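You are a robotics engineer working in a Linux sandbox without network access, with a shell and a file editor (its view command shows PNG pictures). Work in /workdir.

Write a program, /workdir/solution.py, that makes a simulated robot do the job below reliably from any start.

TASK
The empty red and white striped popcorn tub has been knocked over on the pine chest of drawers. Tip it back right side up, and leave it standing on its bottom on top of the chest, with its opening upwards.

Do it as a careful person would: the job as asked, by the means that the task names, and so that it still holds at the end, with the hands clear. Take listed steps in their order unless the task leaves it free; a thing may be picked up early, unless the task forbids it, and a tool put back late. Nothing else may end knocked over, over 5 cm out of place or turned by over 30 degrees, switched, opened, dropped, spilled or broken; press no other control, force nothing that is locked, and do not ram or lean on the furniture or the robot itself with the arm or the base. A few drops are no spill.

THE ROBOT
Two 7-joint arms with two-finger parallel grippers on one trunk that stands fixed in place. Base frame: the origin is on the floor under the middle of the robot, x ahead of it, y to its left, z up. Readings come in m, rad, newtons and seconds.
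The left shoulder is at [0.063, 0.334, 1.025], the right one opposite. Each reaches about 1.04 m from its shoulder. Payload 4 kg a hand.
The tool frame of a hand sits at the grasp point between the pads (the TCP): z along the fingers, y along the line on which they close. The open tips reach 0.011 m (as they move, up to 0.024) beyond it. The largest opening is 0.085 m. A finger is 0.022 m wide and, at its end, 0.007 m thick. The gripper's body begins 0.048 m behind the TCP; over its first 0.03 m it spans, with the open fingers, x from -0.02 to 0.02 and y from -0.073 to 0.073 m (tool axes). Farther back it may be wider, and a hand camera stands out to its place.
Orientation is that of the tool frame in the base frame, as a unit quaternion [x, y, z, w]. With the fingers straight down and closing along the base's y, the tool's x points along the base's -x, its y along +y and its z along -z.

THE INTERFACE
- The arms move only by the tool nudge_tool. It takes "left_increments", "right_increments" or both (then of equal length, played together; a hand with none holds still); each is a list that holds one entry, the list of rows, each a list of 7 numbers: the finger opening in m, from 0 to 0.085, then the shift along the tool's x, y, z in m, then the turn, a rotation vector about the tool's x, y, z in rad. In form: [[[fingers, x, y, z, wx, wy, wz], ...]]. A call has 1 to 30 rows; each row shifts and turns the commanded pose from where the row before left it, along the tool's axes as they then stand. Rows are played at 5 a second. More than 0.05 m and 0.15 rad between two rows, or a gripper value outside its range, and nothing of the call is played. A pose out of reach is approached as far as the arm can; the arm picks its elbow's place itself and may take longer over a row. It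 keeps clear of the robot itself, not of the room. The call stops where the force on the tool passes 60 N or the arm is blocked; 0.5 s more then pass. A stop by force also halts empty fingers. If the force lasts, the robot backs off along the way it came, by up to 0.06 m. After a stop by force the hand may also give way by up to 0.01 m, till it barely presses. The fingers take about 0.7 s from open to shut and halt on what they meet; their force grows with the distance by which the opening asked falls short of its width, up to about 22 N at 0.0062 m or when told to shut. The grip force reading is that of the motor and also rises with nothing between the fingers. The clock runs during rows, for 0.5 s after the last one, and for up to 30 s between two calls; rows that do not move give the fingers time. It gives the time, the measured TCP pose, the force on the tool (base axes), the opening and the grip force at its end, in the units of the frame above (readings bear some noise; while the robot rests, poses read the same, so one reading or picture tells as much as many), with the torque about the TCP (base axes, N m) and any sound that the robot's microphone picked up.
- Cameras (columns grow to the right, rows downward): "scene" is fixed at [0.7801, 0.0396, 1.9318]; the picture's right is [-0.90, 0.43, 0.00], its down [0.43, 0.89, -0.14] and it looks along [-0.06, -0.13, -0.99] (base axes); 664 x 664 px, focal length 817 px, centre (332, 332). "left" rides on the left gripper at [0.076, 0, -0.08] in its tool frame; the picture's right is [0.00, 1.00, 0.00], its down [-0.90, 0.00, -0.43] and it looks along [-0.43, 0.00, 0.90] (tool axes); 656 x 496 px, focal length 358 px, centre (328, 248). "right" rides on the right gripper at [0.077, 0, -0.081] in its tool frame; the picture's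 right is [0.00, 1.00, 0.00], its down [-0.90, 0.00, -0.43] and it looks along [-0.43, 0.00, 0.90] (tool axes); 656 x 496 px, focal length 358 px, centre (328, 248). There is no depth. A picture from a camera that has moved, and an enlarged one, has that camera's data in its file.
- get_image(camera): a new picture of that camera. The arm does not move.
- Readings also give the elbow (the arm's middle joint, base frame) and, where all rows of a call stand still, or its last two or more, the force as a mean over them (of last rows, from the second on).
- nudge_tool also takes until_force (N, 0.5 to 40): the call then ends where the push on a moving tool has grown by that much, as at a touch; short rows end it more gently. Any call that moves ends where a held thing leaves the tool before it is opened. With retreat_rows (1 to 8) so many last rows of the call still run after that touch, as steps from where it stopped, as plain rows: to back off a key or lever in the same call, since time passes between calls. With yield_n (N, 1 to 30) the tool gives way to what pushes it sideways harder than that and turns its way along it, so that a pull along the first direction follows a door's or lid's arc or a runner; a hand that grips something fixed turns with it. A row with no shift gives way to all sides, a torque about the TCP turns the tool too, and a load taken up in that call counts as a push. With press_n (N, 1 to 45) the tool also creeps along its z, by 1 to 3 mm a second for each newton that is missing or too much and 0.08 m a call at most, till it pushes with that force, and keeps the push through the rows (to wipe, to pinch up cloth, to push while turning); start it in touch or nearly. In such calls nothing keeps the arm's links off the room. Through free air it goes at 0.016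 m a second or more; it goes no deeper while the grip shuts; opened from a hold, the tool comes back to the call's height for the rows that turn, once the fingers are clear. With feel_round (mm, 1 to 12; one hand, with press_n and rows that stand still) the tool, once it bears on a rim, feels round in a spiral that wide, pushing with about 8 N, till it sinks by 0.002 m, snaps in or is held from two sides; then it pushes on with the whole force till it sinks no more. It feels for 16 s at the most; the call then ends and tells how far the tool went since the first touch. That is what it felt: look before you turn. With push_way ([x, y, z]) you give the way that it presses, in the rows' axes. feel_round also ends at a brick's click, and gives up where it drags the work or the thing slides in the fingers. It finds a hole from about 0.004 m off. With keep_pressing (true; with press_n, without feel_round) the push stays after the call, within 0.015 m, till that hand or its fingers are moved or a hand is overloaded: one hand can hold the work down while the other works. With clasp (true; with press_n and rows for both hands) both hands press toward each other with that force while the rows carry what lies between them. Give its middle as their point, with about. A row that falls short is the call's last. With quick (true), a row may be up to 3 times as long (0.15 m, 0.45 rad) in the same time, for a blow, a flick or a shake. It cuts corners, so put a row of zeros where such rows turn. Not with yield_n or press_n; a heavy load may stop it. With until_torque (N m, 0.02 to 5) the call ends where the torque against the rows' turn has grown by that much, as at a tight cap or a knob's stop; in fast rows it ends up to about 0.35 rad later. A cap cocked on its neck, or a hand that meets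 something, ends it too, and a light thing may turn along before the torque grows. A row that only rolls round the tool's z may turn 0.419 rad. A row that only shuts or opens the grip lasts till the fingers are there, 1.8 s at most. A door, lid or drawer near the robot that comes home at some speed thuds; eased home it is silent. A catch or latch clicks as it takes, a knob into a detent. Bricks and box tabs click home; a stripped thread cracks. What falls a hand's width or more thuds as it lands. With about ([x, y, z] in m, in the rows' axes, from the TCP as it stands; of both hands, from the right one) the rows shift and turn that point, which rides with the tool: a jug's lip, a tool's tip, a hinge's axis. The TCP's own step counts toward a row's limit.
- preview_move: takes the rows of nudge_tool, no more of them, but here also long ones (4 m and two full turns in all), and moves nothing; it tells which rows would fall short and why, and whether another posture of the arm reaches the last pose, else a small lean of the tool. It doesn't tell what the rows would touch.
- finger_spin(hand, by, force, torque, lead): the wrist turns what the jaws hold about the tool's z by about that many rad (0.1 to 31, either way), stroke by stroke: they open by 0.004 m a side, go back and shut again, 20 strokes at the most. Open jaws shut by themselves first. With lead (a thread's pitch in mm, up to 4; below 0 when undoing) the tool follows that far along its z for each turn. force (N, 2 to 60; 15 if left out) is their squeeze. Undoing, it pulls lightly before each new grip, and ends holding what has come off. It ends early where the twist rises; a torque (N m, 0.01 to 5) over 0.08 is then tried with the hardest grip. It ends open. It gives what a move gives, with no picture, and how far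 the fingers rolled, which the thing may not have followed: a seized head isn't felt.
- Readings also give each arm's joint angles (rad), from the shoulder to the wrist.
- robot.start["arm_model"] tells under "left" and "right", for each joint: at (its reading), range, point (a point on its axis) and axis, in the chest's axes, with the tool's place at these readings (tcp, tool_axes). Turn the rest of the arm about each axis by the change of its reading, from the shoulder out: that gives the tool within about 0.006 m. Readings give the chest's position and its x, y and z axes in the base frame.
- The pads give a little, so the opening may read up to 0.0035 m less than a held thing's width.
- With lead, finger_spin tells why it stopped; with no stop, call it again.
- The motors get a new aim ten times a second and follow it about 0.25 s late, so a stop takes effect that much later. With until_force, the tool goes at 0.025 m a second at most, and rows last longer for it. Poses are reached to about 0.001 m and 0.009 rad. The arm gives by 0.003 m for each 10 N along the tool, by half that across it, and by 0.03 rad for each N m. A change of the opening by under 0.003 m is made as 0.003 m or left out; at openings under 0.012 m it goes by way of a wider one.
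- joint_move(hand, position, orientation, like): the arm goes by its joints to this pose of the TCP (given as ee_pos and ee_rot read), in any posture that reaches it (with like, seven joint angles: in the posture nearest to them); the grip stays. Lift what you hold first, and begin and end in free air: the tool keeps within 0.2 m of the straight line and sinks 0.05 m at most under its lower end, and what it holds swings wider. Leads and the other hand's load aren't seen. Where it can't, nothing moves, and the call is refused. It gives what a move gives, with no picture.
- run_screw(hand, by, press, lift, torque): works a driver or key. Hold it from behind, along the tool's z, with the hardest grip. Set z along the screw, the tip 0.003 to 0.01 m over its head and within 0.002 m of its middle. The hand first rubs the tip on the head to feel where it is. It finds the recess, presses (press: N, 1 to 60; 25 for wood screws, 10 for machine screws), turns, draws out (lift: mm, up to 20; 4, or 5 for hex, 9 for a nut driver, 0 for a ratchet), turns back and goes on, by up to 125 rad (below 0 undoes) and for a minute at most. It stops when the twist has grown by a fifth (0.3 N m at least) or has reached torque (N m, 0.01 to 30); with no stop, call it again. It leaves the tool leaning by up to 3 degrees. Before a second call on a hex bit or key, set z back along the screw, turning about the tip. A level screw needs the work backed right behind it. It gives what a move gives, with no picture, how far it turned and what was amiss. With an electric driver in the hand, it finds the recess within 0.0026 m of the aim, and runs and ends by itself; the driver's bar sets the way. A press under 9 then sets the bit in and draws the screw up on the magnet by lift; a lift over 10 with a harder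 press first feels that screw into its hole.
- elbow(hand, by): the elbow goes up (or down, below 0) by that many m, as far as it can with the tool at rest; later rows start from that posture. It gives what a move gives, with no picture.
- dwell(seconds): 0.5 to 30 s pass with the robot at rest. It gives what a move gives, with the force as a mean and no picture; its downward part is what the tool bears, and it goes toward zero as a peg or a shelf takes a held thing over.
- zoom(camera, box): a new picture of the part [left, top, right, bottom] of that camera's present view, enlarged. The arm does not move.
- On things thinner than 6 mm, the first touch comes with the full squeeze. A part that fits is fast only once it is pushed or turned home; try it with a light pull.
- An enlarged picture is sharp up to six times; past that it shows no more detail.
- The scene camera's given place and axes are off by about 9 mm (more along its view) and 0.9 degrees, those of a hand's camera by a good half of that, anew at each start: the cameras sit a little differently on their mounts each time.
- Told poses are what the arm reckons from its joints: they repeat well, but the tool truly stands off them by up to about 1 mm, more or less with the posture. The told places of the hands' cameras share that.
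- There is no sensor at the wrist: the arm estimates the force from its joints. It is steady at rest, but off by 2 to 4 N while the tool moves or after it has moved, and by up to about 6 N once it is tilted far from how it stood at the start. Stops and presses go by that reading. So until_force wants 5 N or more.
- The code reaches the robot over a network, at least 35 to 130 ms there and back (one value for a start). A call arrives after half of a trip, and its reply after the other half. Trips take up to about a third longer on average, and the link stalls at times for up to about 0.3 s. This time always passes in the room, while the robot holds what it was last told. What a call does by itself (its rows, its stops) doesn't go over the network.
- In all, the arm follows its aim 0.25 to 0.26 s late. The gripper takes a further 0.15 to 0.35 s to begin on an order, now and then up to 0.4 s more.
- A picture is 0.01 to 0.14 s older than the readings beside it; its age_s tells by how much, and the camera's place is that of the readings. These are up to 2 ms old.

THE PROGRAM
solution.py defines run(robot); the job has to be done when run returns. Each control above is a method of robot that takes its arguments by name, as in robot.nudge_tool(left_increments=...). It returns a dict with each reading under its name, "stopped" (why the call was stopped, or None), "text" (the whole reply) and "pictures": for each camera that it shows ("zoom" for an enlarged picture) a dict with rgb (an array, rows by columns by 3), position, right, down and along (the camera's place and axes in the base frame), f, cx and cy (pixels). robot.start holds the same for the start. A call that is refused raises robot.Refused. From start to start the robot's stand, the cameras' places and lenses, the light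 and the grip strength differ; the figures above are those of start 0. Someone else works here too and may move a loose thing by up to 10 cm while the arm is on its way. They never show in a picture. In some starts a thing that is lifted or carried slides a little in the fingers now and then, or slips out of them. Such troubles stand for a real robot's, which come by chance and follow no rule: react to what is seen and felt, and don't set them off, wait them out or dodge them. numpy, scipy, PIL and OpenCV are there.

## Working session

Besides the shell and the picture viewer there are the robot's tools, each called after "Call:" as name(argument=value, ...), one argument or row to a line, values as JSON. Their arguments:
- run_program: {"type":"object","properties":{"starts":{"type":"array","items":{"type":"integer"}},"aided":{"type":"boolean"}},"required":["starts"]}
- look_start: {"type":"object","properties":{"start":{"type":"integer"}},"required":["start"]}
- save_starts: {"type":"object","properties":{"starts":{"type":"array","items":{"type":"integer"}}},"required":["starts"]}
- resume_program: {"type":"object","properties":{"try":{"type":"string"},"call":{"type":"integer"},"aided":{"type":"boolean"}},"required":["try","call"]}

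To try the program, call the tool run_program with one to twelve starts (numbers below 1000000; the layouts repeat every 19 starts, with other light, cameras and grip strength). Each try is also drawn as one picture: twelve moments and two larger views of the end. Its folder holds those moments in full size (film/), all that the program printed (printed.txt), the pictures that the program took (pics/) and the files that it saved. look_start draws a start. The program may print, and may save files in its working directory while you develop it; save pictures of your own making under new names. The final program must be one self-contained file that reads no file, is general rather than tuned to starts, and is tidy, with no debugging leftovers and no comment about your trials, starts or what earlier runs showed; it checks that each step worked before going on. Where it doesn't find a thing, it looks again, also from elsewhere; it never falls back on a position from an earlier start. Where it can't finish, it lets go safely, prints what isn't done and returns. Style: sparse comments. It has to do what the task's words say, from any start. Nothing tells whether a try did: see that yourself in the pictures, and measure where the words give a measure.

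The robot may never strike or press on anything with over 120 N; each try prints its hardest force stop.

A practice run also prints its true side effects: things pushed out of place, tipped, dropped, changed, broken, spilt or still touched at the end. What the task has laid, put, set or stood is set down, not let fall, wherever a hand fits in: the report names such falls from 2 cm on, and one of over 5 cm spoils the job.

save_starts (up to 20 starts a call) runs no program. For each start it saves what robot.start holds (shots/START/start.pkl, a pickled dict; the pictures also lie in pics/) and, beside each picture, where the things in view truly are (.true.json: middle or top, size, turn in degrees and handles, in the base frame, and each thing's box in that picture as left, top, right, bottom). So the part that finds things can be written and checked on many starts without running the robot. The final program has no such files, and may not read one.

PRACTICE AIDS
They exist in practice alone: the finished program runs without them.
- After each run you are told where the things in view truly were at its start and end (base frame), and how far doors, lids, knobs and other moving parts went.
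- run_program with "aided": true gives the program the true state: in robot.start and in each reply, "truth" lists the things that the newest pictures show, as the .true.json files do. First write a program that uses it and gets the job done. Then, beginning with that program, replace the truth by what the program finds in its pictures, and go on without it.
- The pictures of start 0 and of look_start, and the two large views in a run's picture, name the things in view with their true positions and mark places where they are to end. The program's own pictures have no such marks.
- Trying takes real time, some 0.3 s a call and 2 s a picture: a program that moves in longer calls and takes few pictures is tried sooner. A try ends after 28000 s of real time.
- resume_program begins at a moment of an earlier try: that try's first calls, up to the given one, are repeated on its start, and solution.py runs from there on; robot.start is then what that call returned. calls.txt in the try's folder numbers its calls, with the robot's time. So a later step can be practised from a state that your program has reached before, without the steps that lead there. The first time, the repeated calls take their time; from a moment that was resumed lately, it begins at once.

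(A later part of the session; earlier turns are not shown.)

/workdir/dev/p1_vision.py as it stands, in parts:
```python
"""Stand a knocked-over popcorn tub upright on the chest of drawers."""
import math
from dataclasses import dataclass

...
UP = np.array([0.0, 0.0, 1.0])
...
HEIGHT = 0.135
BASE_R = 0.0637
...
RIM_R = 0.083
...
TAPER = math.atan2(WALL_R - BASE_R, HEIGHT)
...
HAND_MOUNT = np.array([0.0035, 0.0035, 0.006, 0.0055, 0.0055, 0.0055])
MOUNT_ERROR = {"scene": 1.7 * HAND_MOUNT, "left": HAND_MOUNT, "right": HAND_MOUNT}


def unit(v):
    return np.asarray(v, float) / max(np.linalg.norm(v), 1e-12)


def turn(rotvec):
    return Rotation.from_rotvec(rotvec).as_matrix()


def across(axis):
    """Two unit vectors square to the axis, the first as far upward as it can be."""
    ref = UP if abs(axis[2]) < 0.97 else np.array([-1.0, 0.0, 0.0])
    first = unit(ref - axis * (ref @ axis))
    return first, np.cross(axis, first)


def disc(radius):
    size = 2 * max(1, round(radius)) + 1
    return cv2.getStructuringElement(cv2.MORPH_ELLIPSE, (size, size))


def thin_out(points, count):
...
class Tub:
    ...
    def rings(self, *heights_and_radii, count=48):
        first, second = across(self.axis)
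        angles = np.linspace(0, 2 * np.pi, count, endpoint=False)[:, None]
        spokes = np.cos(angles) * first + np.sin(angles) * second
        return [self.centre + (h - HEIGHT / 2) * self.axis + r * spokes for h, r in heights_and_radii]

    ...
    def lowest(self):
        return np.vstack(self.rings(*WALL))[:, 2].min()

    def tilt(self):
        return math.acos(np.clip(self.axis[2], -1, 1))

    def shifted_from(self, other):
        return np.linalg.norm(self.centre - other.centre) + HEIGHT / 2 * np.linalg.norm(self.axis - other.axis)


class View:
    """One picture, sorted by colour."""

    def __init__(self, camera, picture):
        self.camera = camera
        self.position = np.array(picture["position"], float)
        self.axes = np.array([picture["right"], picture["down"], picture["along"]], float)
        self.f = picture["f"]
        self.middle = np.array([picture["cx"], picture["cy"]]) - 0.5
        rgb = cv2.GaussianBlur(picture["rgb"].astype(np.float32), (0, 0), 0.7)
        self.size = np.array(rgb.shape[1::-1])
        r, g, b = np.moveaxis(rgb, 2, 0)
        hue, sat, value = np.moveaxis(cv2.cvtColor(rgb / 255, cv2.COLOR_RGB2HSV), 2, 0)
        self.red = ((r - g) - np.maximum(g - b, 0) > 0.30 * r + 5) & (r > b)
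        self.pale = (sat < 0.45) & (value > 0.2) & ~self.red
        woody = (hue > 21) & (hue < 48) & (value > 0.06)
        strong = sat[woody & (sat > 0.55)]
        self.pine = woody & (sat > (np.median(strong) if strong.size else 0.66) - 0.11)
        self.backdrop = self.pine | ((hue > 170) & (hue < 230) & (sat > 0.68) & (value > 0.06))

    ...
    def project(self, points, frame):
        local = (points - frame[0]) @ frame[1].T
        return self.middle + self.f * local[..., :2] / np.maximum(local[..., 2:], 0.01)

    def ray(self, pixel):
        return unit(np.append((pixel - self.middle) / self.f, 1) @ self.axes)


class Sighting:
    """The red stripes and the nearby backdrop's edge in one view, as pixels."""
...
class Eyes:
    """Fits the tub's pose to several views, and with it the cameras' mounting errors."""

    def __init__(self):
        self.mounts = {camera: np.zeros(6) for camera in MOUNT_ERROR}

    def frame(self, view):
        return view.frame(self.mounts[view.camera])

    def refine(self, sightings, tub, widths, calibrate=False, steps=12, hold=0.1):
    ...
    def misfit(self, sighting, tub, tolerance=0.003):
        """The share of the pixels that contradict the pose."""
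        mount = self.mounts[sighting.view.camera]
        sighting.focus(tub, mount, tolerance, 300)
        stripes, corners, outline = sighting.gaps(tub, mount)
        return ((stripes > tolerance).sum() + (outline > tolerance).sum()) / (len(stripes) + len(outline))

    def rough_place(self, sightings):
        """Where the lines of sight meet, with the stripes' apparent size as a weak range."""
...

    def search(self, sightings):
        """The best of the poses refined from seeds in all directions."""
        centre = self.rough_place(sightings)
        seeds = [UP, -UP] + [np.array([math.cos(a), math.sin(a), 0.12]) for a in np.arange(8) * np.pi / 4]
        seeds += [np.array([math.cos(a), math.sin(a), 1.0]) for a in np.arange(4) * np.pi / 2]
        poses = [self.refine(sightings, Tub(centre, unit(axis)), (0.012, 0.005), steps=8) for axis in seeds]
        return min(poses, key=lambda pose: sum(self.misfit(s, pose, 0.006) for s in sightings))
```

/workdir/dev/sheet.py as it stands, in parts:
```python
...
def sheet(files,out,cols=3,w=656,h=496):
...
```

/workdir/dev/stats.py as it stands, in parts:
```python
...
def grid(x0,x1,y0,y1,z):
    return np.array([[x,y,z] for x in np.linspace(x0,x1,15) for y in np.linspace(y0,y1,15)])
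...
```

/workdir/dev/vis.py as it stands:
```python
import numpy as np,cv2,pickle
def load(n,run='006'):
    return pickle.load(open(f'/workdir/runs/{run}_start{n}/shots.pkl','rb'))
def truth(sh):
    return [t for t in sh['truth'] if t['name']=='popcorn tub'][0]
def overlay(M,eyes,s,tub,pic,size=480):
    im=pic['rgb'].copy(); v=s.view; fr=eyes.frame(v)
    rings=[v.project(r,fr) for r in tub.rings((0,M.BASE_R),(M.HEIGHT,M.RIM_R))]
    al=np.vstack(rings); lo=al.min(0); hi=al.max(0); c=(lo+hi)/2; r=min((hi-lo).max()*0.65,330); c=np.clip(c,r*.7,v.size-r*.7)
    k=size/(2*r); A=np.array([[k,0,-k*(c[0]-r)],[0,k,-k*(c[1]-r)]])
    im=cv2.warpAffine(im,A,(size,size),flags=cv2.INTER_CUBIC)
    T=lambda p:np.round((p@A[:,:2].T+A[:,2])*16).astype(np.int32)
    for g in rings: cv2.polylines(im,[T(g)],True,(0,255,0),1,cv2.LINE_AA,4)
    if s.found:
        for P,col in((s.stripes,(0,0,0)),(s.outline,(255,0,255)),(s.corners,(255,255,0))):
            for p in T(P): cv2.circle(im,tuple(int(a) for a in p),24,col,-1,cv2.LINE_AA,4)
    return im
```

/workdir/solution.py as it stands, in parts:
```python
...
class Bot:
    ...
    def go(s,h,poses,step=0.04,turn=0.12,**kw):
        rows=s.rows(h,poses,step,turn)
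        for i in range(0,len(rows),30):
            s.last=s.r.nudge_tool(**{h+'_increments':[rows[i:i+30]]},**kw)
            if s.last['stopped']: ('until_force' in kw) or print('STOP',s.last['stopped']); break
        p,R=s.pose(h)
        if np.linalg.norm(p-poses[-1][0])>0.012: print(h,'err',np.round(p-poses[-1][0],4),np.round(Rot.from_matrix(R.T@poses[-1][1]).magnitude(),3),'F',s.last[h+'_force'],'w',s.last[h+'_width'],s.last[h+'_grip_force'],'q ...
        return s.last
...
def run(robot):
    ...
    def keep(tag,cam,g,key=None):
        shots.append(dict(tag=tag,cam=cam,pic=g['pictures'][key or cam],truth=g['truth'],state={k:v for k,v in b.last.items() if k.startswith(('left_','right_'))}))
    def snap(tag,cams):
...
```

```bash
cd /workdir; python3 - <<'EOF'
s=open('dev/p1_vision.py').read()
s=s.replace("import math\n","import itertools\nimport math\n")
s=s.replace('''"right": HAND_MOUNT}
''','''"right": HAND_MOUNT}

# The pinch on the rim: one finger inside, one outside, the hand leaning along the rim.
PINCH_R = 0.076
PINCH_DEPTH = 0.012
PINCH_LEANS = np.radians([45, -45, 35, -35])
PINCH_OPENING = 0.05
HELD_WIDTHS = (0.002, 0.016)
STANDOFF = 0.12
LIFT = 0.03

# The hand and wrist as spheres in the tool frame: x, y, z, radius.
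HAND = np.array([
    [0, 0.028, 0.008, 0.014], [0, -0.028, 0.008, 0.014], [0, 0.042, -0.045, 0.026], [0, -0.042, -0.045, 0.026],
    [0, 0, -0.09, 0.045], [0.077, 0, -0.088, 0.028], [-0.045, 0, -0.11, 0.026], [0, 0, -0.14, 0.048],
    [0.052, 0, -0.17, 0.045], [0, 0, -0.2, 0.048], [0, 0, -0.255, 0.05], [0, 0, -0.31, 0.06]])

ATTEMPTS = 5


class Setback(Exception):
    """A step did not work as planned."""
''')
s=s.replace("        self.backdrop = self.pine","        self.lit = value > 0.22\n        self.backdrop = self.pine")
s=s.replace('''    def ray(self, pixel):''','''    def sample(self, mask, pixels):
        """The mask's values at these pixels, false outside the picture."""
        pixels = np.round(pixels).astype(int)
        column, row = np.moveaxis(np.clip(pixels, 0, self.size - 1), -1, 0)
        return (mask[row, column] > 0) & ((pixels >= 0) & (pixels < self.size)).all(-1)

    def ray(self, pixel):''')
s=s.replace('''    def shifted_from(self''','''    def carried(self, old, new):
        """The pose after the hand that holds it has gone from one pose to another."""
        rotation = new[1] @ old[1].T
        return Tub(new[0] + rotation @ (self.centre - old[0]), rotation @ self.axis)

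    def distance(self, points):
        """Roughly how far the points lie from the tub, taken as a solid."""
        along = (points - self.centre) @ self.axis
        radial = np.linalg.norm(points - self.centre - along[..., None] * self.axis, axis=-1)
        return np.hypot(np.maximum(abs(along) - HEIGHT / 2, 0), np.maximum(radial - RIM_R, 0))

    def shifted_from(self''')
s=s.replace('''    def search(self, sightings):
        """The best of the poses refined from seeds in all directions."""
        centre = self.rough_place(sightings)
''','''    def agreeing(self, sightings):
        """The largest group of sightings whose lines of sight meet."""
        for size in range(len(sightings), 1, -1):
            for group in itertools.combinations(sightings, size):
                place = self.rough_place(group)
                if all(np.linalg.norm(np.cross(place - s.view.position, s.view.ray(s.middle))) < 0.05 for s in group):
                    return list(group)
        return []

    def explains(self, sightings, tub, tolerance):
        """Whether the pose fits at least two views, and all but one."""
        good = sum(self.misfit(s, tub, tolerance) < 0.12 for s in sightings)
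        return good >= max(2, len(sightings) - 1)

    def search(self, sightings):
        """The best of the poses refined from seeds in all directions."""
        centre = self.rough_place(sightings)
''')
open('dev/p1_vision.py','w').write(s)
EOF
cat > dev/p2_top.py <<'EOF'


class ChestTop:
    """A map of the chest's top: its outline, and where it is bare."""

    CELL = 0.004
    LAYERS = np.array([0.005, 0.015, 0.11])
    UNSEEN, BARE, TAKEN = 0, 1, 2

    def __init__(self, eyes, overhead, tub):
        self.eyes = eyes
        self.height = tub.lowest()
        self.origin = tub.centre[:2] - [0.7, 0.7]
        self.xy = self.origin + self.CELL * np.moveaxis(np.mgrid[:260, :350], 0, -1)
        self.state = np.full((len(self.LAYERS), *self.xy.shape[:2]), self.UNSEEN)

        pixels = overhead.project(self.points(0.0), eyes.frame(overhead))
        pine = overhead.sample(overhead.pine, pixels).astype(np.uint8)
        count, labels = cv2.connectedComponents(cv2.morphologyEx(pine, cv2.MORPH_OPEN, disc(2)))
        near = np.linalg.norm(self.xy - tub.centre[:2], axis=-1) < 0.125
        votes = np.bincount(labels[near & (labels > 0)], minlength=count)
        cells = np.argwhere(np.isin(labels, np.flatnonzero(votes > 50)))
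        if len(cells) * self.CELL ** 2 < 0.015:
            raise Setback("the top of the chest was not seen")
        hull = cv2.convexHull(cells[:, ::-1].astype(np.int32))
        self.outline = cv2.fillConvexPoly(np.zeros_like(pine), hull, 1) > 0
        self.front, self.back = self.origin[0] + self.CELL * np.percentile(cells[:, 0], [0.3, 99.7])

    def points(self, above):
        return np.dstack([self.xy, np.full(self.xy.shape[:2], self.height + above)])

    def read(self, grid, points):
        index = np.round((points[..., :2] - self.origin) / self.CELL).astype(int)
        index = np.clip(index, 0, np.array(grid.shape) - 1)
        return grid[index[..., 0], index[..., 1]]

    def distance_to(self, cells):
        return self.CELL * cv2.distanceTransform((~cells).astype(np.uint8), cv2.DIST_L2, cv2.DIST_MASK_PRECISE)

    def known_things(self, view, frame, tub):
        """The pixels that the tub or the robot may cover."""
        mask = np.zeros(view.red.shape, np.uint8)
        outline = view.project(np.vstack(tub.rings((-0.004, BASE_R + 0.004), (HEIGHT + 0.006, RIM_R + 0.004))), frame)
        cv2.fillConvexPoly(mask, cv2.convexHull(outline.astype(np.int32)), 1)
        for *centre, radius in view.robot_spheres:
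            depth = (centre - frame[0]) @ frame[1][2]
            if depth > radius:
                middle = view.project(np.array(centre), frame).astype(int)
                cv2.circle(mask, middle.tolist(), int(1.4 * view.f * radius / depth), 1, -1)
        return mask > 0

    def update(self, views, tub):
        """A point is empty if any view sees the backdrop through it; else what covers it stands there."""
        points = np.array([self.points(above)[self.outline] for above in self.LAYERS])
        empty = np.zeros(points.shape[:2], bool)
        covered = np.zeros(points.shape[:2], int)
        for view in views:
            frame = self.eyes.frame(view)
            pixels = view.project(points, frame)
            rays = points - frame[0]
            ahead = rays @ frame[1][2] > 0.02
            landing = frame[0] + rays * (self.height - frame[0][2]) / np.minimum(rays[..., 2:], -1e-3)
            other = view.lit & ~view.backdrop & ~self.known_things(view, frame, tub)
            empty |= ahead & view.sample(cv2.erode(view.backdrop.astype(np.uint8), disc(1)), pixels)
            covered += ahead & view.sample(other, pixels) & self.read(self.outline, landing)
        old = self.state[:, self.outline]
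        taken = covered > (old == self.BARE)
        self.state[:, self.outline] = np.where(empty, self.BARE, np.where(taken, self.TAKEN, old))

        def solid(cells, radius):
            return cv2.morphologyEx(cells.astype(np.uint8), cv2.MORPH_OPEN, disc(radius / self.CELL)) > 0

        low = solid(self.state[0] == self.TAKEN, 0.008) | solid(self.state[1] == self.TAKEN, 0.004)
        tall = solid(low & (self.state[2] != self.BARE), 0.024)
        unseen = solid((self.state[1] == self.UNSEEN) & self.outline, 0.008)
        self.beyond = self.distance_to(self.outline)
        self.inside = self.distance_to(~self.outline)
        x = self.xy[..., 0]
        self.to_tall = self.distance_to(tall | (x > self.back) | ((self.beyond > 0.09) & (x > self.front)))
        self.room = np.minimum(np.minimum(self.distance_to(low), self.inside - 0.012) - BASE_R, self.to_tall - RIM_R)
        self.sure_room = np.minimum(self.room, self.distance_to(unseen) - BASE_R)

    def merit(self, tub):
        trip = np.linalg.norm(self.xy - tub.centre[:2], axis=-1)
        return np.minimum(self.room, 0.025) + 0.4 * np.clip(self.sure_room, -0.02, 0.015) - 0.06 * trip

    def best_place(self, tub):
        """Where the tub would stand farthest from the edges and from other things."""
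        cell = np.unravel_index(self.merit(tub).argmax(), self.room.shape)
        if self.room[cell] < -0.008:
            raise Setback("there is no room for the tub on the chest")
        return self.xy[cell]

    def suits(self, tub):
        merit = self.merit(tub)
        return self.read(merit, tub.centre) > merit.max() - 0.008

    def clearance(self, centres, radii):
        """How far spheres stay from tall things and from the top with the low things on it."""
        over = np.maximum(centres[..., 2] - self.height - 0.02, 0)
        return np.minimum(self.read(self.to_tall, centres), np.hypot(over, self.read(self.beyond, centres))) - radii
EOF
cat > dev/p3_job.py <<'EOF'


def hand_spheres(positions, rotations):
    return positions[..., None, :] + HAND[:, :3] @ np.swapaxes(rotations, -1, -2)


class Arm:
    """One arm, moved through lists of poses (position, rotation matrix) in the base frame."""

    def __init__(self, robot, side, readings):
        self.robot, self.side, self.readings = robot, side, readings
        self.opening = min(readings[f"{side}_width"], 0.085)
        model = robot.start["arm_model"][side]
        shoulder, elbow, wrist = np.array(model["point"])[[1, 3, 5]]
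        self.shoulder = readings["chest position"] + shoulder @ np.array(readings["chest axes"])
        self.span = np.linalg.norm(elbow - shoulder) + np.linalg.norm(wrist - elbow)
        self.roll_sign = np.sign((model["tcp"] - wrist) @ model["axis"][6])
        position, rotation = self.pose
        picture = robot.start["pictures"][side]
        self.camera_place = (picture["position"] - position) @ rotation
        self.camera_axes = np.array([picture["right"], picture["down"], picture["along"]]) @ rotation

    @property
    def pose(self):
        return (np.array(self.readings[f"{self.side}_ee_pos"]),
                Rotation.from_quat(self.readings[f"{self.side}_ee_rot"]).as_matrix())

    @property
    def holds(self):
        return self.opening == 0 and HELD_WIDTHS[0] < self.readings[f"{self.side}_width"] < HELD_WIDTHS[1]

    def spheres(self):
        hand = np.column_stack([hand_spheres(*self.pose), HAND[:, 3]])
        return np.vstack([hand, np.linspace(hand[-1], [*self.readings[f"{self.side}_elbow"], 0.06], 6)])

    def camera_pose(self, eye, target, down=UP):
        along = unit(target - eye)
        down = unit(down - along * (down @ along))
        rotation = Rotation.from_matrix(np.column_stack([np.cross(down, along), down, along]) @ self.camera_axes)
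        return eye - rotation.apply(self.camera_place), rotation.as_matrix()

    def rows(self, poses, step, swing):
        position, rotation = self.pose
        rows = []
        for goal, goal_rotation in poses:
            rotvec = Rotation.from_matrix(rotation.T @ goal_rotation).as_rotvec()
            count = max(1, math.ceil(np.linalg.norm(goal - position) / step), math.ceil(np.linalg.norm(rotvec) / swing))
            for _ in range(count):
                rows.append(np.concatenate([[self.opening], (goal - position) / count @ rotation, rotvec / count]).tolist())
                rotation = rotation @ turn(rotvec / count)
            position = goal
        return rows

    def play(self, rows, **options):
        """Returns why the arm was stopped, if it was."""
        for first in range(0, len(rows), 30):
            reply = self.robot.nudge_tool(**{f"{self.side}_increments": [rows[first:first + 30]]}, **options)
            self.readings.update(reply)
            if reply["stopped"]:
                return reply["stopped"]
        return None

    def reaches(self, poses):
        reply = self.robot.preview_move(**{f"{self.side}_increments": [self.rows(poses, 1.0, 2.0)]})
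        return "would fall short" not in reply["text"]

    def move(self, poses, step=0.035, swing=0.12, slack=0.008):
        stopped = self.play(self.rows(poses, step, swing))
        if stopped or np.linalg.norm(self.pose[0] - poses[-1][0]) > slack:
            raise Setback(f"the {self.side} arm did not get there ({stopped or 'it fell short'})")

    def shift(self, by, **options):
        position, rotation = self.pose
        self.move([(position + by, rotation)], **options)

    def set_fingers(self, opening):
        self.opening = opening
        self.play([[opening, 0, 0, 0, 0, 0, 0]] * 2)

    def routes(self, goal):
        """Straight ways to a pose, rolling either way round; the one that suits the last joint comes first."""
        position, rotation = self.pose
        normal = np.cross(rotation[:, 2], goal[1][:, 2])
        swing = unit(normal) * math.atan2(np.linalg.norm(normal), rotation[:, 2] @ goal[1][:, 2])
        roll = Rotation.from_matrix((turn(swing) @ rotation).T @ goal[1]).as_rotvec()[2]
        rolls = [roll, roll - math.copysign(2 * np.pi, roll)]
        if abs(roll) > 2:
            last_joint = self.readings[f"{self.side}_joint angles"][6]
            rolls.sort(key=lambda r: abs(last_joint + self.roll_sign * r))
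        return [[(position + s * (goal[0] - position), turn(s * swing) @ rotation @ turn(s * r * UP))
                 for s in np.linspace(0, 1, 2 + int(abs(r) / 1.2))[1:]] for r in rolls]

    def travel(self, goal, onward=()):
        """Goes to a pose in free air, and on from there; returns False if that is out of reach."""
        for route in self.routes(goal):
            if self.reaches(route + list(onward)):
                self.move(route + list(onward), slack=0.02)
                return True
        return False


def pinches(tub):
    """Hand poses that straddle the rim, with the camera on the side of the tub's wall."""
    first, second = across(tub.axis)
    for clock in np.radians(np.arange(0, 360, 15)):
        radial = math.cos(clock) * first + math.sin(clock) * second
        outward = radial * math.cos(TAPER) - tub.axis * math.sin(TAPER)
        inward = -tub.axis * math.cos(TAPER) - radial * math.sin(TAPER)
        position = tub.centre + (HEIGHT / 2 - PINCH_DEPTH) * tub.axis + PINCH_R * radial
        for lean in PINCH_LEANS:
            z = inward * math.cos(lean) + np.cross(radial, tub.axis) * math.sin(lean)
            y = outward * np.sign(np.cross(outward, z) @ inward)
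            awkward = 0.3 * math.sin(tub.tilt()) * (1 - math.cos(clock)) + 0.3 * abs(abs(lean) - PINCH_LEANS[0])
            yield (position, np.column_stack([np.cross(y, z), y, z])), awkward


class Tipping:
    """The tub's ways from its pose to upright over a place, just clear of the top, one for each spin."""

    SPINS = np.radians(np.arange(-150, 151, 10))

    def __init__(self, tub, place, top):
        self.tub = tub
        share = np.linspace(0, 1, 7)
        self.tilts = tub.tilt() * (1 - share)
        raising = turn(np.outer(share, unit(np.cross(tub.axis, UP)) * tub.tilt()))
        self.turns = np.array([turn(np.outer(share, spin * UP)) @ raising for spin in self.SPINS])
        xy = tub.centre[:2] + np.outer(0.18 + 0.82 * share ** 1.5, place - tub.centre[:2])
        z = [top.height + LIFT - Tub(np.zeros(3), r @ tub.axis).lowest() for r in raising]
        self.centres = np.column_stack([xy, z])

    def hand_paths(self, grip):
        """The hand's positions and rotations by spin and step; the last two steps set down and let go."""
        positions = self.centres + self.turns @ (grip[0] - self.tub.centre)
        rotations = self.turns @ grip[1]
        down = positions[:, -1:] - LIFT * UP
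        away = down + backward(rotations[:, -1:])
        return (np.concatenate([positions, down, away], 1),
                np.concatenate([rotations, rotations[:, -1:], rotations[:, -1:]], 1))


def backward(rotation):
    """The shift that draws the fingers off the rim."""
    return -STANDOFF * rotation[..., 2] + 0.01 * UP


class Job:
    def __init__(self, robot):
        self.robot = robot
        self.eyes = Eyes()
        readings = dict(robot.start)
        self.arms = {side: Arm(robot, side, readings) for side in ("left", "right")}
        self.worker = self.watcher = self.top = self.overhead = self.tub = None
        self.at_rim = False

    # Looking

    def view(self, camera, picture):
        return View(camera, picture, np.vstack([arm.spheres() for arm in self.arms.values()]))

    def picture(self, camera, near=None):
        if camera != "scene" or near is None:
            return self.view(camera, self.robot.get_image(camera=camera)["pictures"][camera])
        whole = self.view(camera, self.robot.start["pictures"][camera])
        middle = np.clip(whole.project(near, self.eyes.frame(whole)), 0, whole.size)
        half = 0.24 * whole.f / np.linalg.norm(near - whole.position)
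        box = np.clip([middle - half, middle + half], 0, whole.size).astype(int).ravel().tolist()
        return self.view(camera, self.robot.zoom(camera=camera, box=box)["pictures"]["zoom"])

    def look(self, near):
        views = [self.picture(camera, near) for camera in ("right", "left", "scene")]
        return views, self.sight(views, near)

    @staticmethod
    def sight(views, near):
        return [s for s in (Sighting(view, near) for view in views) if s.found]

    def find(self):
        """The tub's rough pose, from the cameras as they stand or else turned to other parts of the room."""
        ahead = np.array([0.8, 0.0, 0.75])
        for aim in (None, ahead, ahead + [0, -0.35, 0], ahead + [0, 0.35, 0]):
            if aim is not None:
                for arm in self.arms.values():
                    arm.travel(arm.camera_pose(arm.shoulder * [0, 0.6, 1] + [0.42, 0, 0.1], aim))
            views = [self.picture(camera) for camera in ("scene", "right", "left")]
            sightings = self.eyes.agreeing(self.sight(views, ahead))
            if sightings:
                tub = self.eyes.search(sightings)
                if self.eyes.explains(sightings, tub, 0.015):
                    return tub
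        raise Setback("the tub was not found")

    def track(self, expected):
        """Looks with all cameras and returns the tub's pose, wherever it has got to near the expected one."""
        views, sightings = self.look(expected.centre)
        if len(sightings) >= 2:
            tub = self.eyes.refine(sightings, expected, (0.008, 0.003, 0.0015))
            if not self.eyes.explains(sightings, tub, 0.005):
                sightings = self.eyes.agreeing(sightings) or sightings
                tub = self.eyes.refine(sightings, self.eyes.search(sightings), (0.003, 0.0015))
            if self.eyes.explains(sightings, tub, 0.005):
                self.tub = tub
                self.top.update(views, tub)
                return sightings
        raise Setback("the tub is not where it should be")

    def survey(self):
        """Measures the tub and the top around it from the front and from above; returns the sightings."""
        if self.top is None:
            tub = self.find()
            near_side = "right" if (tub.centre + 0.2 * tub.axis)[1] < 0 else "left"
            self.worker = self.arms[near_side]
            self.watcher = self.arms["left" if near_side == "right" else "right"]
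            mouth = tub.axis * [1, 1, 0]
            aside = np.sign(self.watcher.shoulder[1])
            self.watcher.travel(self.watcher.camera_pose(tub.centre + [-0.38, 0.18 * aside, 0.18], tub.centre + 0.04 * mouth))
            sightings = self.look(tub.centre)[1]
            if len(sightings) < 2:
                raise Setback("the tub is not where it was first seen")
            self.tub = self.eyes.refine(sightings, tub, (0.012, 0.005))
            self.overhead = self.tub.centre + 0.075 * mouth + [-0.055, 0, 0.3]
        self.worker.opening = 0.085
        for lean in (0.0, 0.04, 0.08):
            pose = self.worker.camera_pose(self.overhead - [lean / 4, 0, 0], self.overhead + [lean, 0, -0.3], np.array([-1.0, 0, 0]))
            if self.worker.travel((pose[0] - [0.12, 0, -0.03], pose[1]), [pose]):
                break
        else:
            raise Setback("the hand cannot get above the tub")
        views, sightings = self.look(self.tub.centre)
        sightings = self.eyes.agreeing(sightings)
        if not sightings:
            raise Setback("the tub is not on the chest")
        tub = self.eyes.refine(sightings, self.eyes.search(sightings), (0.006, 0.003, 0.0015), calibrate=True)
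        if not self.eyes.explains(sightings, tub, 0.004):
            self.eyes.forget()
            raise Setback("the pictures do not agree on the tub's pose")
        if self.top is None:
            self.top = ChestTop(self.eyes, next(v for v in views if v.camera == self.worker.side), tub)
        if abs(tub.lowest() - self.top.height) > 0.05:
            raise Setback("the tub is not on the chest")
        self.tub = tub
        self.top.update(views, tub)
        return sightings

    def stands(self):
        tub = self.tub
        return (tub.tilt() < math.radians(4) and abs(tub.lowest() - self.top.height) < 0.01
                and self.top.read(self.top.inside, tub.centre) > BASE_R)

    # Planning

    def strain(self, positions, rotations):
        """A cost for each path of the hand, for closeness to things and to the end of its reach."""
        centres = hand_spheres(positions, rotations)
        other = self.watcher.spheres()
        to_other = (np.linalg.norm(centres[..., None, :] - other[:, :3], axis=-1) - other[:, 3]).min(-1) - HAND[:, 3]
        clearance = np.minimum(self.top.clearance(centres, HAND[:, 3]), to_other - 0.02).min((-1, -2))
        arm = centres[..., -1, :] - self.worker.shoulder
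        spare = self.worker.span - np.linalg.norm(arm, axis=-1).max(-1)
        folded = ((arm * rotations[..., 2]).sum(-1) < -0.15).any(-1)
        cost = 25 * np.maximum(0.04 - clearance, 0) + 10 * np.maximum(0.07 - spare, 0)
        return np.where((clearance < 0.003) | (spare < 0.008) | folded, np.inf, cost)

    def tippings(self, tipping, grip):
        """The feasible ways of tipping with this grip as (cost, poses), cheapest first."""
        positions, rotations = tipping.hand_paths(grip)
        costs = self.strain(positions, rotations) + 0.2 * abs(tipping.SPINS)
        return [(costs[i], list(zip(positions[i], rotations[i]))) for i in np.argsort(costs) if np.isfinite(costs[i])]

    def before_chest(self, position):
        return np.array([min(position[0], self.top.front - 0.08), position[1], self.top.height + 0.25])

    def plan_pinch(self):
        """The way to a pinch from which the arm can do all the rest, and that pinch."""
        tipping = Tipping(self.tub, self.top.best_place(self.tub), self.top)
        options = []
        for grip, awkward in pinches(self.tub):
            ready = grip[0] + backward(grip[1])
            way_in = np.linspace(self.before_chest(ready), ready, 5)
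            if (self.tub.distance(hand_spheres(way_in, grip[1])) - HAND[:, 3]).min() < 0.01:
                continue
            cost = awkward + self.strain(np.vstack([way_in, grip[0]]), grip[1][None])
            if np.isfinite(cost):
                options += [(cost + more, way_in, grip, path) for more, path in self.tippings(tipping, grip)[:6:2]]
        for _, way_in, grip, path in sorted(options, key=lambda option: option[0])[:30]:
            for route in self.worker.routes((way_in[0], grip[1])):
                route.append((way_in[-1], grip[1]))
                if self.worker.reaches(route + [grip] + path):
                    return route, grip
        raise Setback("the rim cannot be reached")

    # Acting

    def pinch_rim(self, earlier):
        route, grip = self.plan_pinch()
        planned = self.tub
        self.worker.opening = PINCH_OPENING
        self.worker.move(route)
        sightings = self.track(planned)
        if self.tub.shifted_from(planned) > 0.025:
            raise Setback("the tub was moved")
        if all(self.eyes.misfit(s, self.tub, 0.012) < 0.12 for s in earlier):
            sightings = sightings + [s for s in earlier if s.view.camera == self.worker.side]
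        rise = planned.lowest() - self.top.height
        measured = self.tub = self.eyes.refine(sightings, self.tub, (0.003, 0.001), calibrate=True)
        self.top.height = measured.lowest() - rise
        grip = min((pinch for pinch, _ in pinches(measured)),
                   key=lambda pinch: np.linalg.norm(pinch[1] - grip[1]))
        self.at_rim = True
        self.worker.move([(grip[0] + backward(grip[1]) * 0.6, grip[1]), grip], step=0.014, slack=0.004)
        self.track(measured)
        if self.tub.shifted_from(measured) > 0.01:
            raise Setback("the tub was moved")
        self.worker.set_fingers(0.0)
        if not self.worker.holds:
            raise Setback("the fingers missed the rim")

    def carry(self, poses, **options):
        before = self.worker.pose
        try:
            self.worker.move(poses, **options)
        finally:
            self.tub = self.tub.carried(before, self.worker.pose)
        self.check_hold()

    def check_hold(self):
        if self.worker.holds:
            self.track(self.tub)
        if not self.worker.holds:
            raise Setback("the tub slipped out of the fingers")

    def tip_up(self):
        """Turns the tub upright over a free place, looking on the way how it sits in the fingers."""
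        for _ in range(6):
            tipping = Tipping(self.tub, self.top.best_place(self.tub), self.top)
            paths = (path for _, path in self.tippings(tipping, self.worker.pose)[:8])
            path = next((path for path in paths if self.worker.reaches(path[:-1])), None)
            if path is None:
                raise Setback("the tub cannot be turned upright from here")
            self.carry(path[:4] if self.tub.tilt() > 1.0 else path[:-2], step=0.02, swing=0.09)
            if self.tub.tilt() < math.radians(4) and self.top.suits(self.tub):
                return
        raise Setback("the tub does not stay upright in the fingers")

    def lower(self):
        """Lowers the held tub until it touches; returns its height above the top."""
        start, rotation = before = self.worker.pose
        gap = self.tub.lowest() - self.top.height
        if gap > 0.014:
            self.worker.play(self.worker.rows([(start - (gap - 0.01) * UP, rotation)], 0.008, 0.1))
        if self.worker.holds:
            self.worker.play(self.worker.rows([(start - (gap + 0.008) * UP, rotation)], 0.002, 0.1), until_force=6)
        self.tub = self.tub.carried(before, self.worker.pose)

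    def set_down(self):
        for _ in range(3):
            self.tip_up()
            for _ in range(2):
                self.lower()
                self.check_hold()
                if self.tub.lowest() < self.top.height + 0.006:
                    break
            if self.tub.lowest() < self.top.height + 0.006 and self.tub.tilt() < math.radians(10):
                return
        raise Setback("the tub does not come to rest on the top")

    def let_go(self):
        """Opens the fingers, with the tub resting on something, and draws them off the rim."""
        if self.worker.holds and self.tub.lowest() > self.top.height + 0.006:
            self.lower()
        if self.worker.opening == 0:
            self.worker.set_fingers(PINCH_OPENING - 0.01)
        self.at_rim = False
        self.worker.shift(backward(self.worker.pose[1]), step=0.016, slack=0.03)

    def withdraw(self):
        if self.at_rim:
            self.let_go()
        if self.top is not None:
            position = self.worker.pose[0]
            self.worker.shift(self.before_chest(position) - position, slack=0.06)

    def attempt(self):
        sightings = self.survey()
        if self.stands():
            return
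        self.pinch_rim(sightings)
        self.set_down()
        self.let_go()
        self.track(self.tub)
        if not self.stands():
            raise Setback("the tub did not stay standing")


def run(robot):
    job = Job(robot)
    for _ in range(ATTEMPTS):
        try:
            job.attempt()
            trouble = None
        except (Setback, robot.Refused) as error:
            trouble = error
            print(f"Setback: {trouble}")
        try:
            job.withdraw()
        except (Setback, robot.Refused) as error:
            print(f"While withdrawing: {error}")
        if trouble is None:
            print("The tub stands upright on the chest.")
            return
        robot.dwell(seconds=1)
    print(f"Not done: the tub does not stand upright on the chest ({trouble}).")
EOF
python3 - <<'EOF'
s=open('/workdir/dev/p1_vision.py').read()
s=s.replace('''    def __init__(self, camera, picture):
        self.camera = camera
''','''    def __init__(self, camera, picture, robot_spheres=()):
        self.camera = camera
        self.robot_spheres = robot_spheres
''')
s=s.replace('''    def __init__(self):
        self.mounts = {camera''','''    def __init__(self):
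        self.forget()

    def forget(self):
        self.mounts = {camera''')
open('/workdir/dev/p1_vision.py','w').write(s)
EOF
cat > dev/build.sh <<'EOF'
cd /workdir; cat dev/p1_vision.py dev/p2_top.py dev/p3_job.py > dev/full.py; cp dev/full.py solution.py
for f in "$@"; do cat dev/$f.py >> solution.py; done
EOF
sh dev/build.sh
cat > dev/t4.py <<'EOF'
import sys,time;sys.path.insert(0,'dev')
import full as M, numpy as np, cv2
from vis import *; from sheet import sheet
from scipy.spatial.transform import Rotation as Ro
def spheres(st):
    out=[]
    for h in('left','right'):
        H=np.column_stack([M.hand_spheres(np.array(st[h+'_ee_pos']),Ro.from_quat(st[h+'_ee_rot']).as_matrix()),M.HAND[:,3]])
        out+=[H,np.linspace(H[-1],[*st[h+'_elbow'],0.06],6)]
    return np.vstack(out)
def draw(top,tub):
    col=np.array([[90,90,90],[200,160,80],[255,0,0]],np.uint8)
    im=col[top.state[1]]; im[~top.outline]=0; im[(top.state[0]==2)&(top.state[1]!=2)]=(255,0,255); im[(top.to_tall==0)]=im[(top.to_tall==0)]//2+np.array([0,0,120],np.uint8)
    im=cv2.resize(im,None,fx=3,fy=3,interpolation=cv2.INTER_NEAREST)
    p=top.best_place(tub); q=((p-top.origin)/top.CELL*3+1).astype(int)
    cv2.circle(im,(int(q[1]),int(q[0])),int(M.BASE_R/top.CELL*3),(0,255,0),1)
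    return im[390:660,330:760],p,top.read(top.room,p)
if __name__=='__main__':
  ims=[]
  for n in range(100,112):
    S=load(n); c=np.array(truth(S[0])['centre']); e=M.Eyes()
    V=[M.View(x['cam'],x['pic'],spheres(x['state'])) for x in S]
    G=e.agreeing(M.Job.sight(V[3:6],c))
    tub=e.refine(G,e.search(G),(0.006,0.003,0.0015),True)
    top=M.ChestTop(e,V[5],tub); t0=time.time(); top.update(V[3:6],tub); dt=time.time()-t0
    i,p,r=draw(top,tub); row=[i]; line=f'{n} h{top.height:.3f} f{top.front-c[0]:.3f} b{top.back-c[0]:.3f} {dt:.2f}s {np.round(p-c[:2],3)} {r:.3f}'
    G2=M.Job.sight(V[6:7],c); tub=e.refine(G+G2,tub,(0.003,0.001),True); top.height=tub.lowest(); top.update(V[6:7],tub)
    for k,th in((9,41.5),(12,0),(15,0)):
        ct=np.array(truth(S[k])['centre']); ax=np.array([0.15*np.sin(np.radians(th)),-np.sin(np.radians(th)),np.cos(np.radians(th))])
        t0=time.time(); G=M.Job.sight(V[k:k+3],ct); t=e.refine(G,M.Tub(ct+[.005,.005,-.008],M.unit(ax+[.1,.1,0])),(0.008,0.003,0.0015)); top.update(V[k:k+3],t)
        i,p,r=draw(top,t); row.append(i)
        line+=f' | {np.round((t.centre-ct)*1000).astype(int)} {np.degrees(t.tilt())-truth(S[k])["tilt"]:.1f} {[round(float(e.misfit(g,t,0.005)),2) for g in G]} {np.round(p-c[:2],3)} {r:.3f}'
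    print(line,'%.1fs'%(time.time()-t0))
    if n%3==1: ims+=row
  sheet(ims,'v/s.png',4,430,270)
EOF
python3 dev/t4.py
```

```text
100 h0.701 f-0.128 b0.141 0.01s [ 0.033 -0.086] 0.026 | [ 2  2 -1] 0.4 [0.0, 0.0, 0.03] [-0.039 -0.098] 0.016 | [ 4  2 -2] 0.6 [0.0, 0.0] [-0.035 -0.098] 0.019 | [ 3  1 -2] 0.2 [0.0, 0.0, 0.0] [ 0.001 -0.09 ] 0.025 0.2s
101 h0.702 f-0.138 b0.134 0.01s [ 0.022 -0.083] 0.027 | [-3  0  2] 0.1 [0.0, 0.0, 0.03] [-0.002 -0.095] 0.024 | [-5  1  2] 0.1 [0.0, 0.0] [-0.002 -0.091] 0.024 | [-2  0  2] 0.8 [0.03, 0.0, 0.0] [-0.002 -0.091] 0.024 0.1s
102 h0.700 f-0.129 b0.139 0.01s [ 0.027 -0.087] 0.025 | [-1  0  2] 0.1 [0.0, 0.0, 0.06] [-0.037 -0.103] 0.020 | [-1  0  1] 0.6 [0.0, 0.0, 0.09] [-0.001 -0.095] 0.027 | [-1 -1  2] 0.3 [0.0, 0.0, 0.0] [ 0.003 -0.095] 0.024 0.1s
103 h0.700 f-0.139 b0.133 0.02s [ 0.021 -0.083] 0.025 | [-3 -1  0] -0.5 [0.0, 0.0, 0.0] [ 0.001 -0.095] 0.026 | [-3  0  1] -0.2 [0.0, 0.0] [ 0.001 -0.095] 0.026 | [-1  0  1] 0.2 [0.02, 0.0] [-0.003 -0.091] 0.025 0.1s
104 h0.696 f-0.139 b0.133 0.01s [ 0.017 -0.093] 0.027 | [-2 -2  1] 0.9 [0.0, 0.01, 0.0] [-0.043 -0.105] 0.020 | [-4  0  2] -0.9 [0.0, 0.0] [-0.043 -0.105] 0.020 | [-1 -1  3] 0.7 [0.03, 0.0, 0.0] [-0.023 -0.101] 0.024 0.2s
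105 h0.671 f-0.149 b0.159 0.02s [-0.069 -0.138] 0.008 | [3 7 5] 1.5 [0.05, 0.0, 0.1] [ 0.051 -0.106] 0.025 | [-1  9  7] 5.5 [0.01, 0.05] [ 0.023 -0.094] 0.027 | [ 3  1 -7] 10.0 [0.07, 0.02] [ 0.003 -0.082] 0.025 0.2s
106 h0.691 f-0.136 b0.132 0.01s [ 0.02  -0.089] 0.027 | [ 0  1 -3] -0.0 [0.0, 0.0, 0.0] [ 0.004 -0.093] 0.026 | [ 4  0 -4] 1.2 [0.0, 0.0] [-0.    -0.089] 0.027 | [ 1  0 -2] 1.0 [0.01, 0.0, 0.0] [-0.    -0.093] 0.025 0.1s
107 h0.692 f-0.134 b0.138 0.01s [ 0.026 -0.082] 0.025 | [ 2  1 -2] 0.4 [0.0, 0.0, 0.0] [ 0.002 -0.094] 0.026 | [ 3  0 -3] 0.9 [0.0, 0.0, 0.36] [-0.002 -0.09 ] 0.025 | [ 2  0 -2] 0.4 [0.02, 0.0, 0.0] [ 0.002 -0.094] 0.025 0.1s
108 h0.699 f-0.130 b0.138 0.02s [ 0.026 -0.083] 0.025 | [-1  0  1] 0.1 [0.0, 0.0, 0.03] [-0.034 -0.103] 0.020 | [-3  1  1] -0.1 [0.0, 0.0] [-0.034 -0.103] 0.020 | [-1  0  1] 0.1 [0.04, 0.0, 0.0] [ 0.002 -0.095] 0.025 0.2s
109 h0.701 f-0.135 b0.129 0.01s [ 0.021 -0.088] 0.026 | [-2  0  2] 0.4 [0.0, 0.0, 0.03] [ 0.005 -0.096] 0.024 | [-3  1  1] 0.8 [0.0, 0.0] [ 0.005 -0.096] 0.024 | [-3  2  2] 0.7 [0.02, 0.0] [-0.003 -0.092] 0.025 0.1s
110 h0.698 f-0.134 b0.134 0.01s [ 0.022 -0.083] 0.027 | [0 0 1] -0.4 [0.0, 0.0, 0.04] [ 0.002 -0.095] 0.024 | [-1  1  0] 0.5 [0.0, 0.0] [ 0.002 -0.095] 0.024 | [-1  0  0] 0.4 [0.01, 0.0] [ 0.002 -0.091] 0.025 0.1s
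111 h0.695 f-0.131 b0.133 0.02s [ 0.029 -0.094] 0.025 | [-2 -1  0] -0.3 [0.0, 0.0, 0.08] [-0.003 -0.098] 0.028 | [ 0 -4 -4] 2.8 [0.02, 0.0, 0.25] [-0.003 -0.094] 0.027 | [-2 -1  1] 0.7 [0.03, 0.0, 0.0] [-0.003 -0.094] 0.027 0.2s
```

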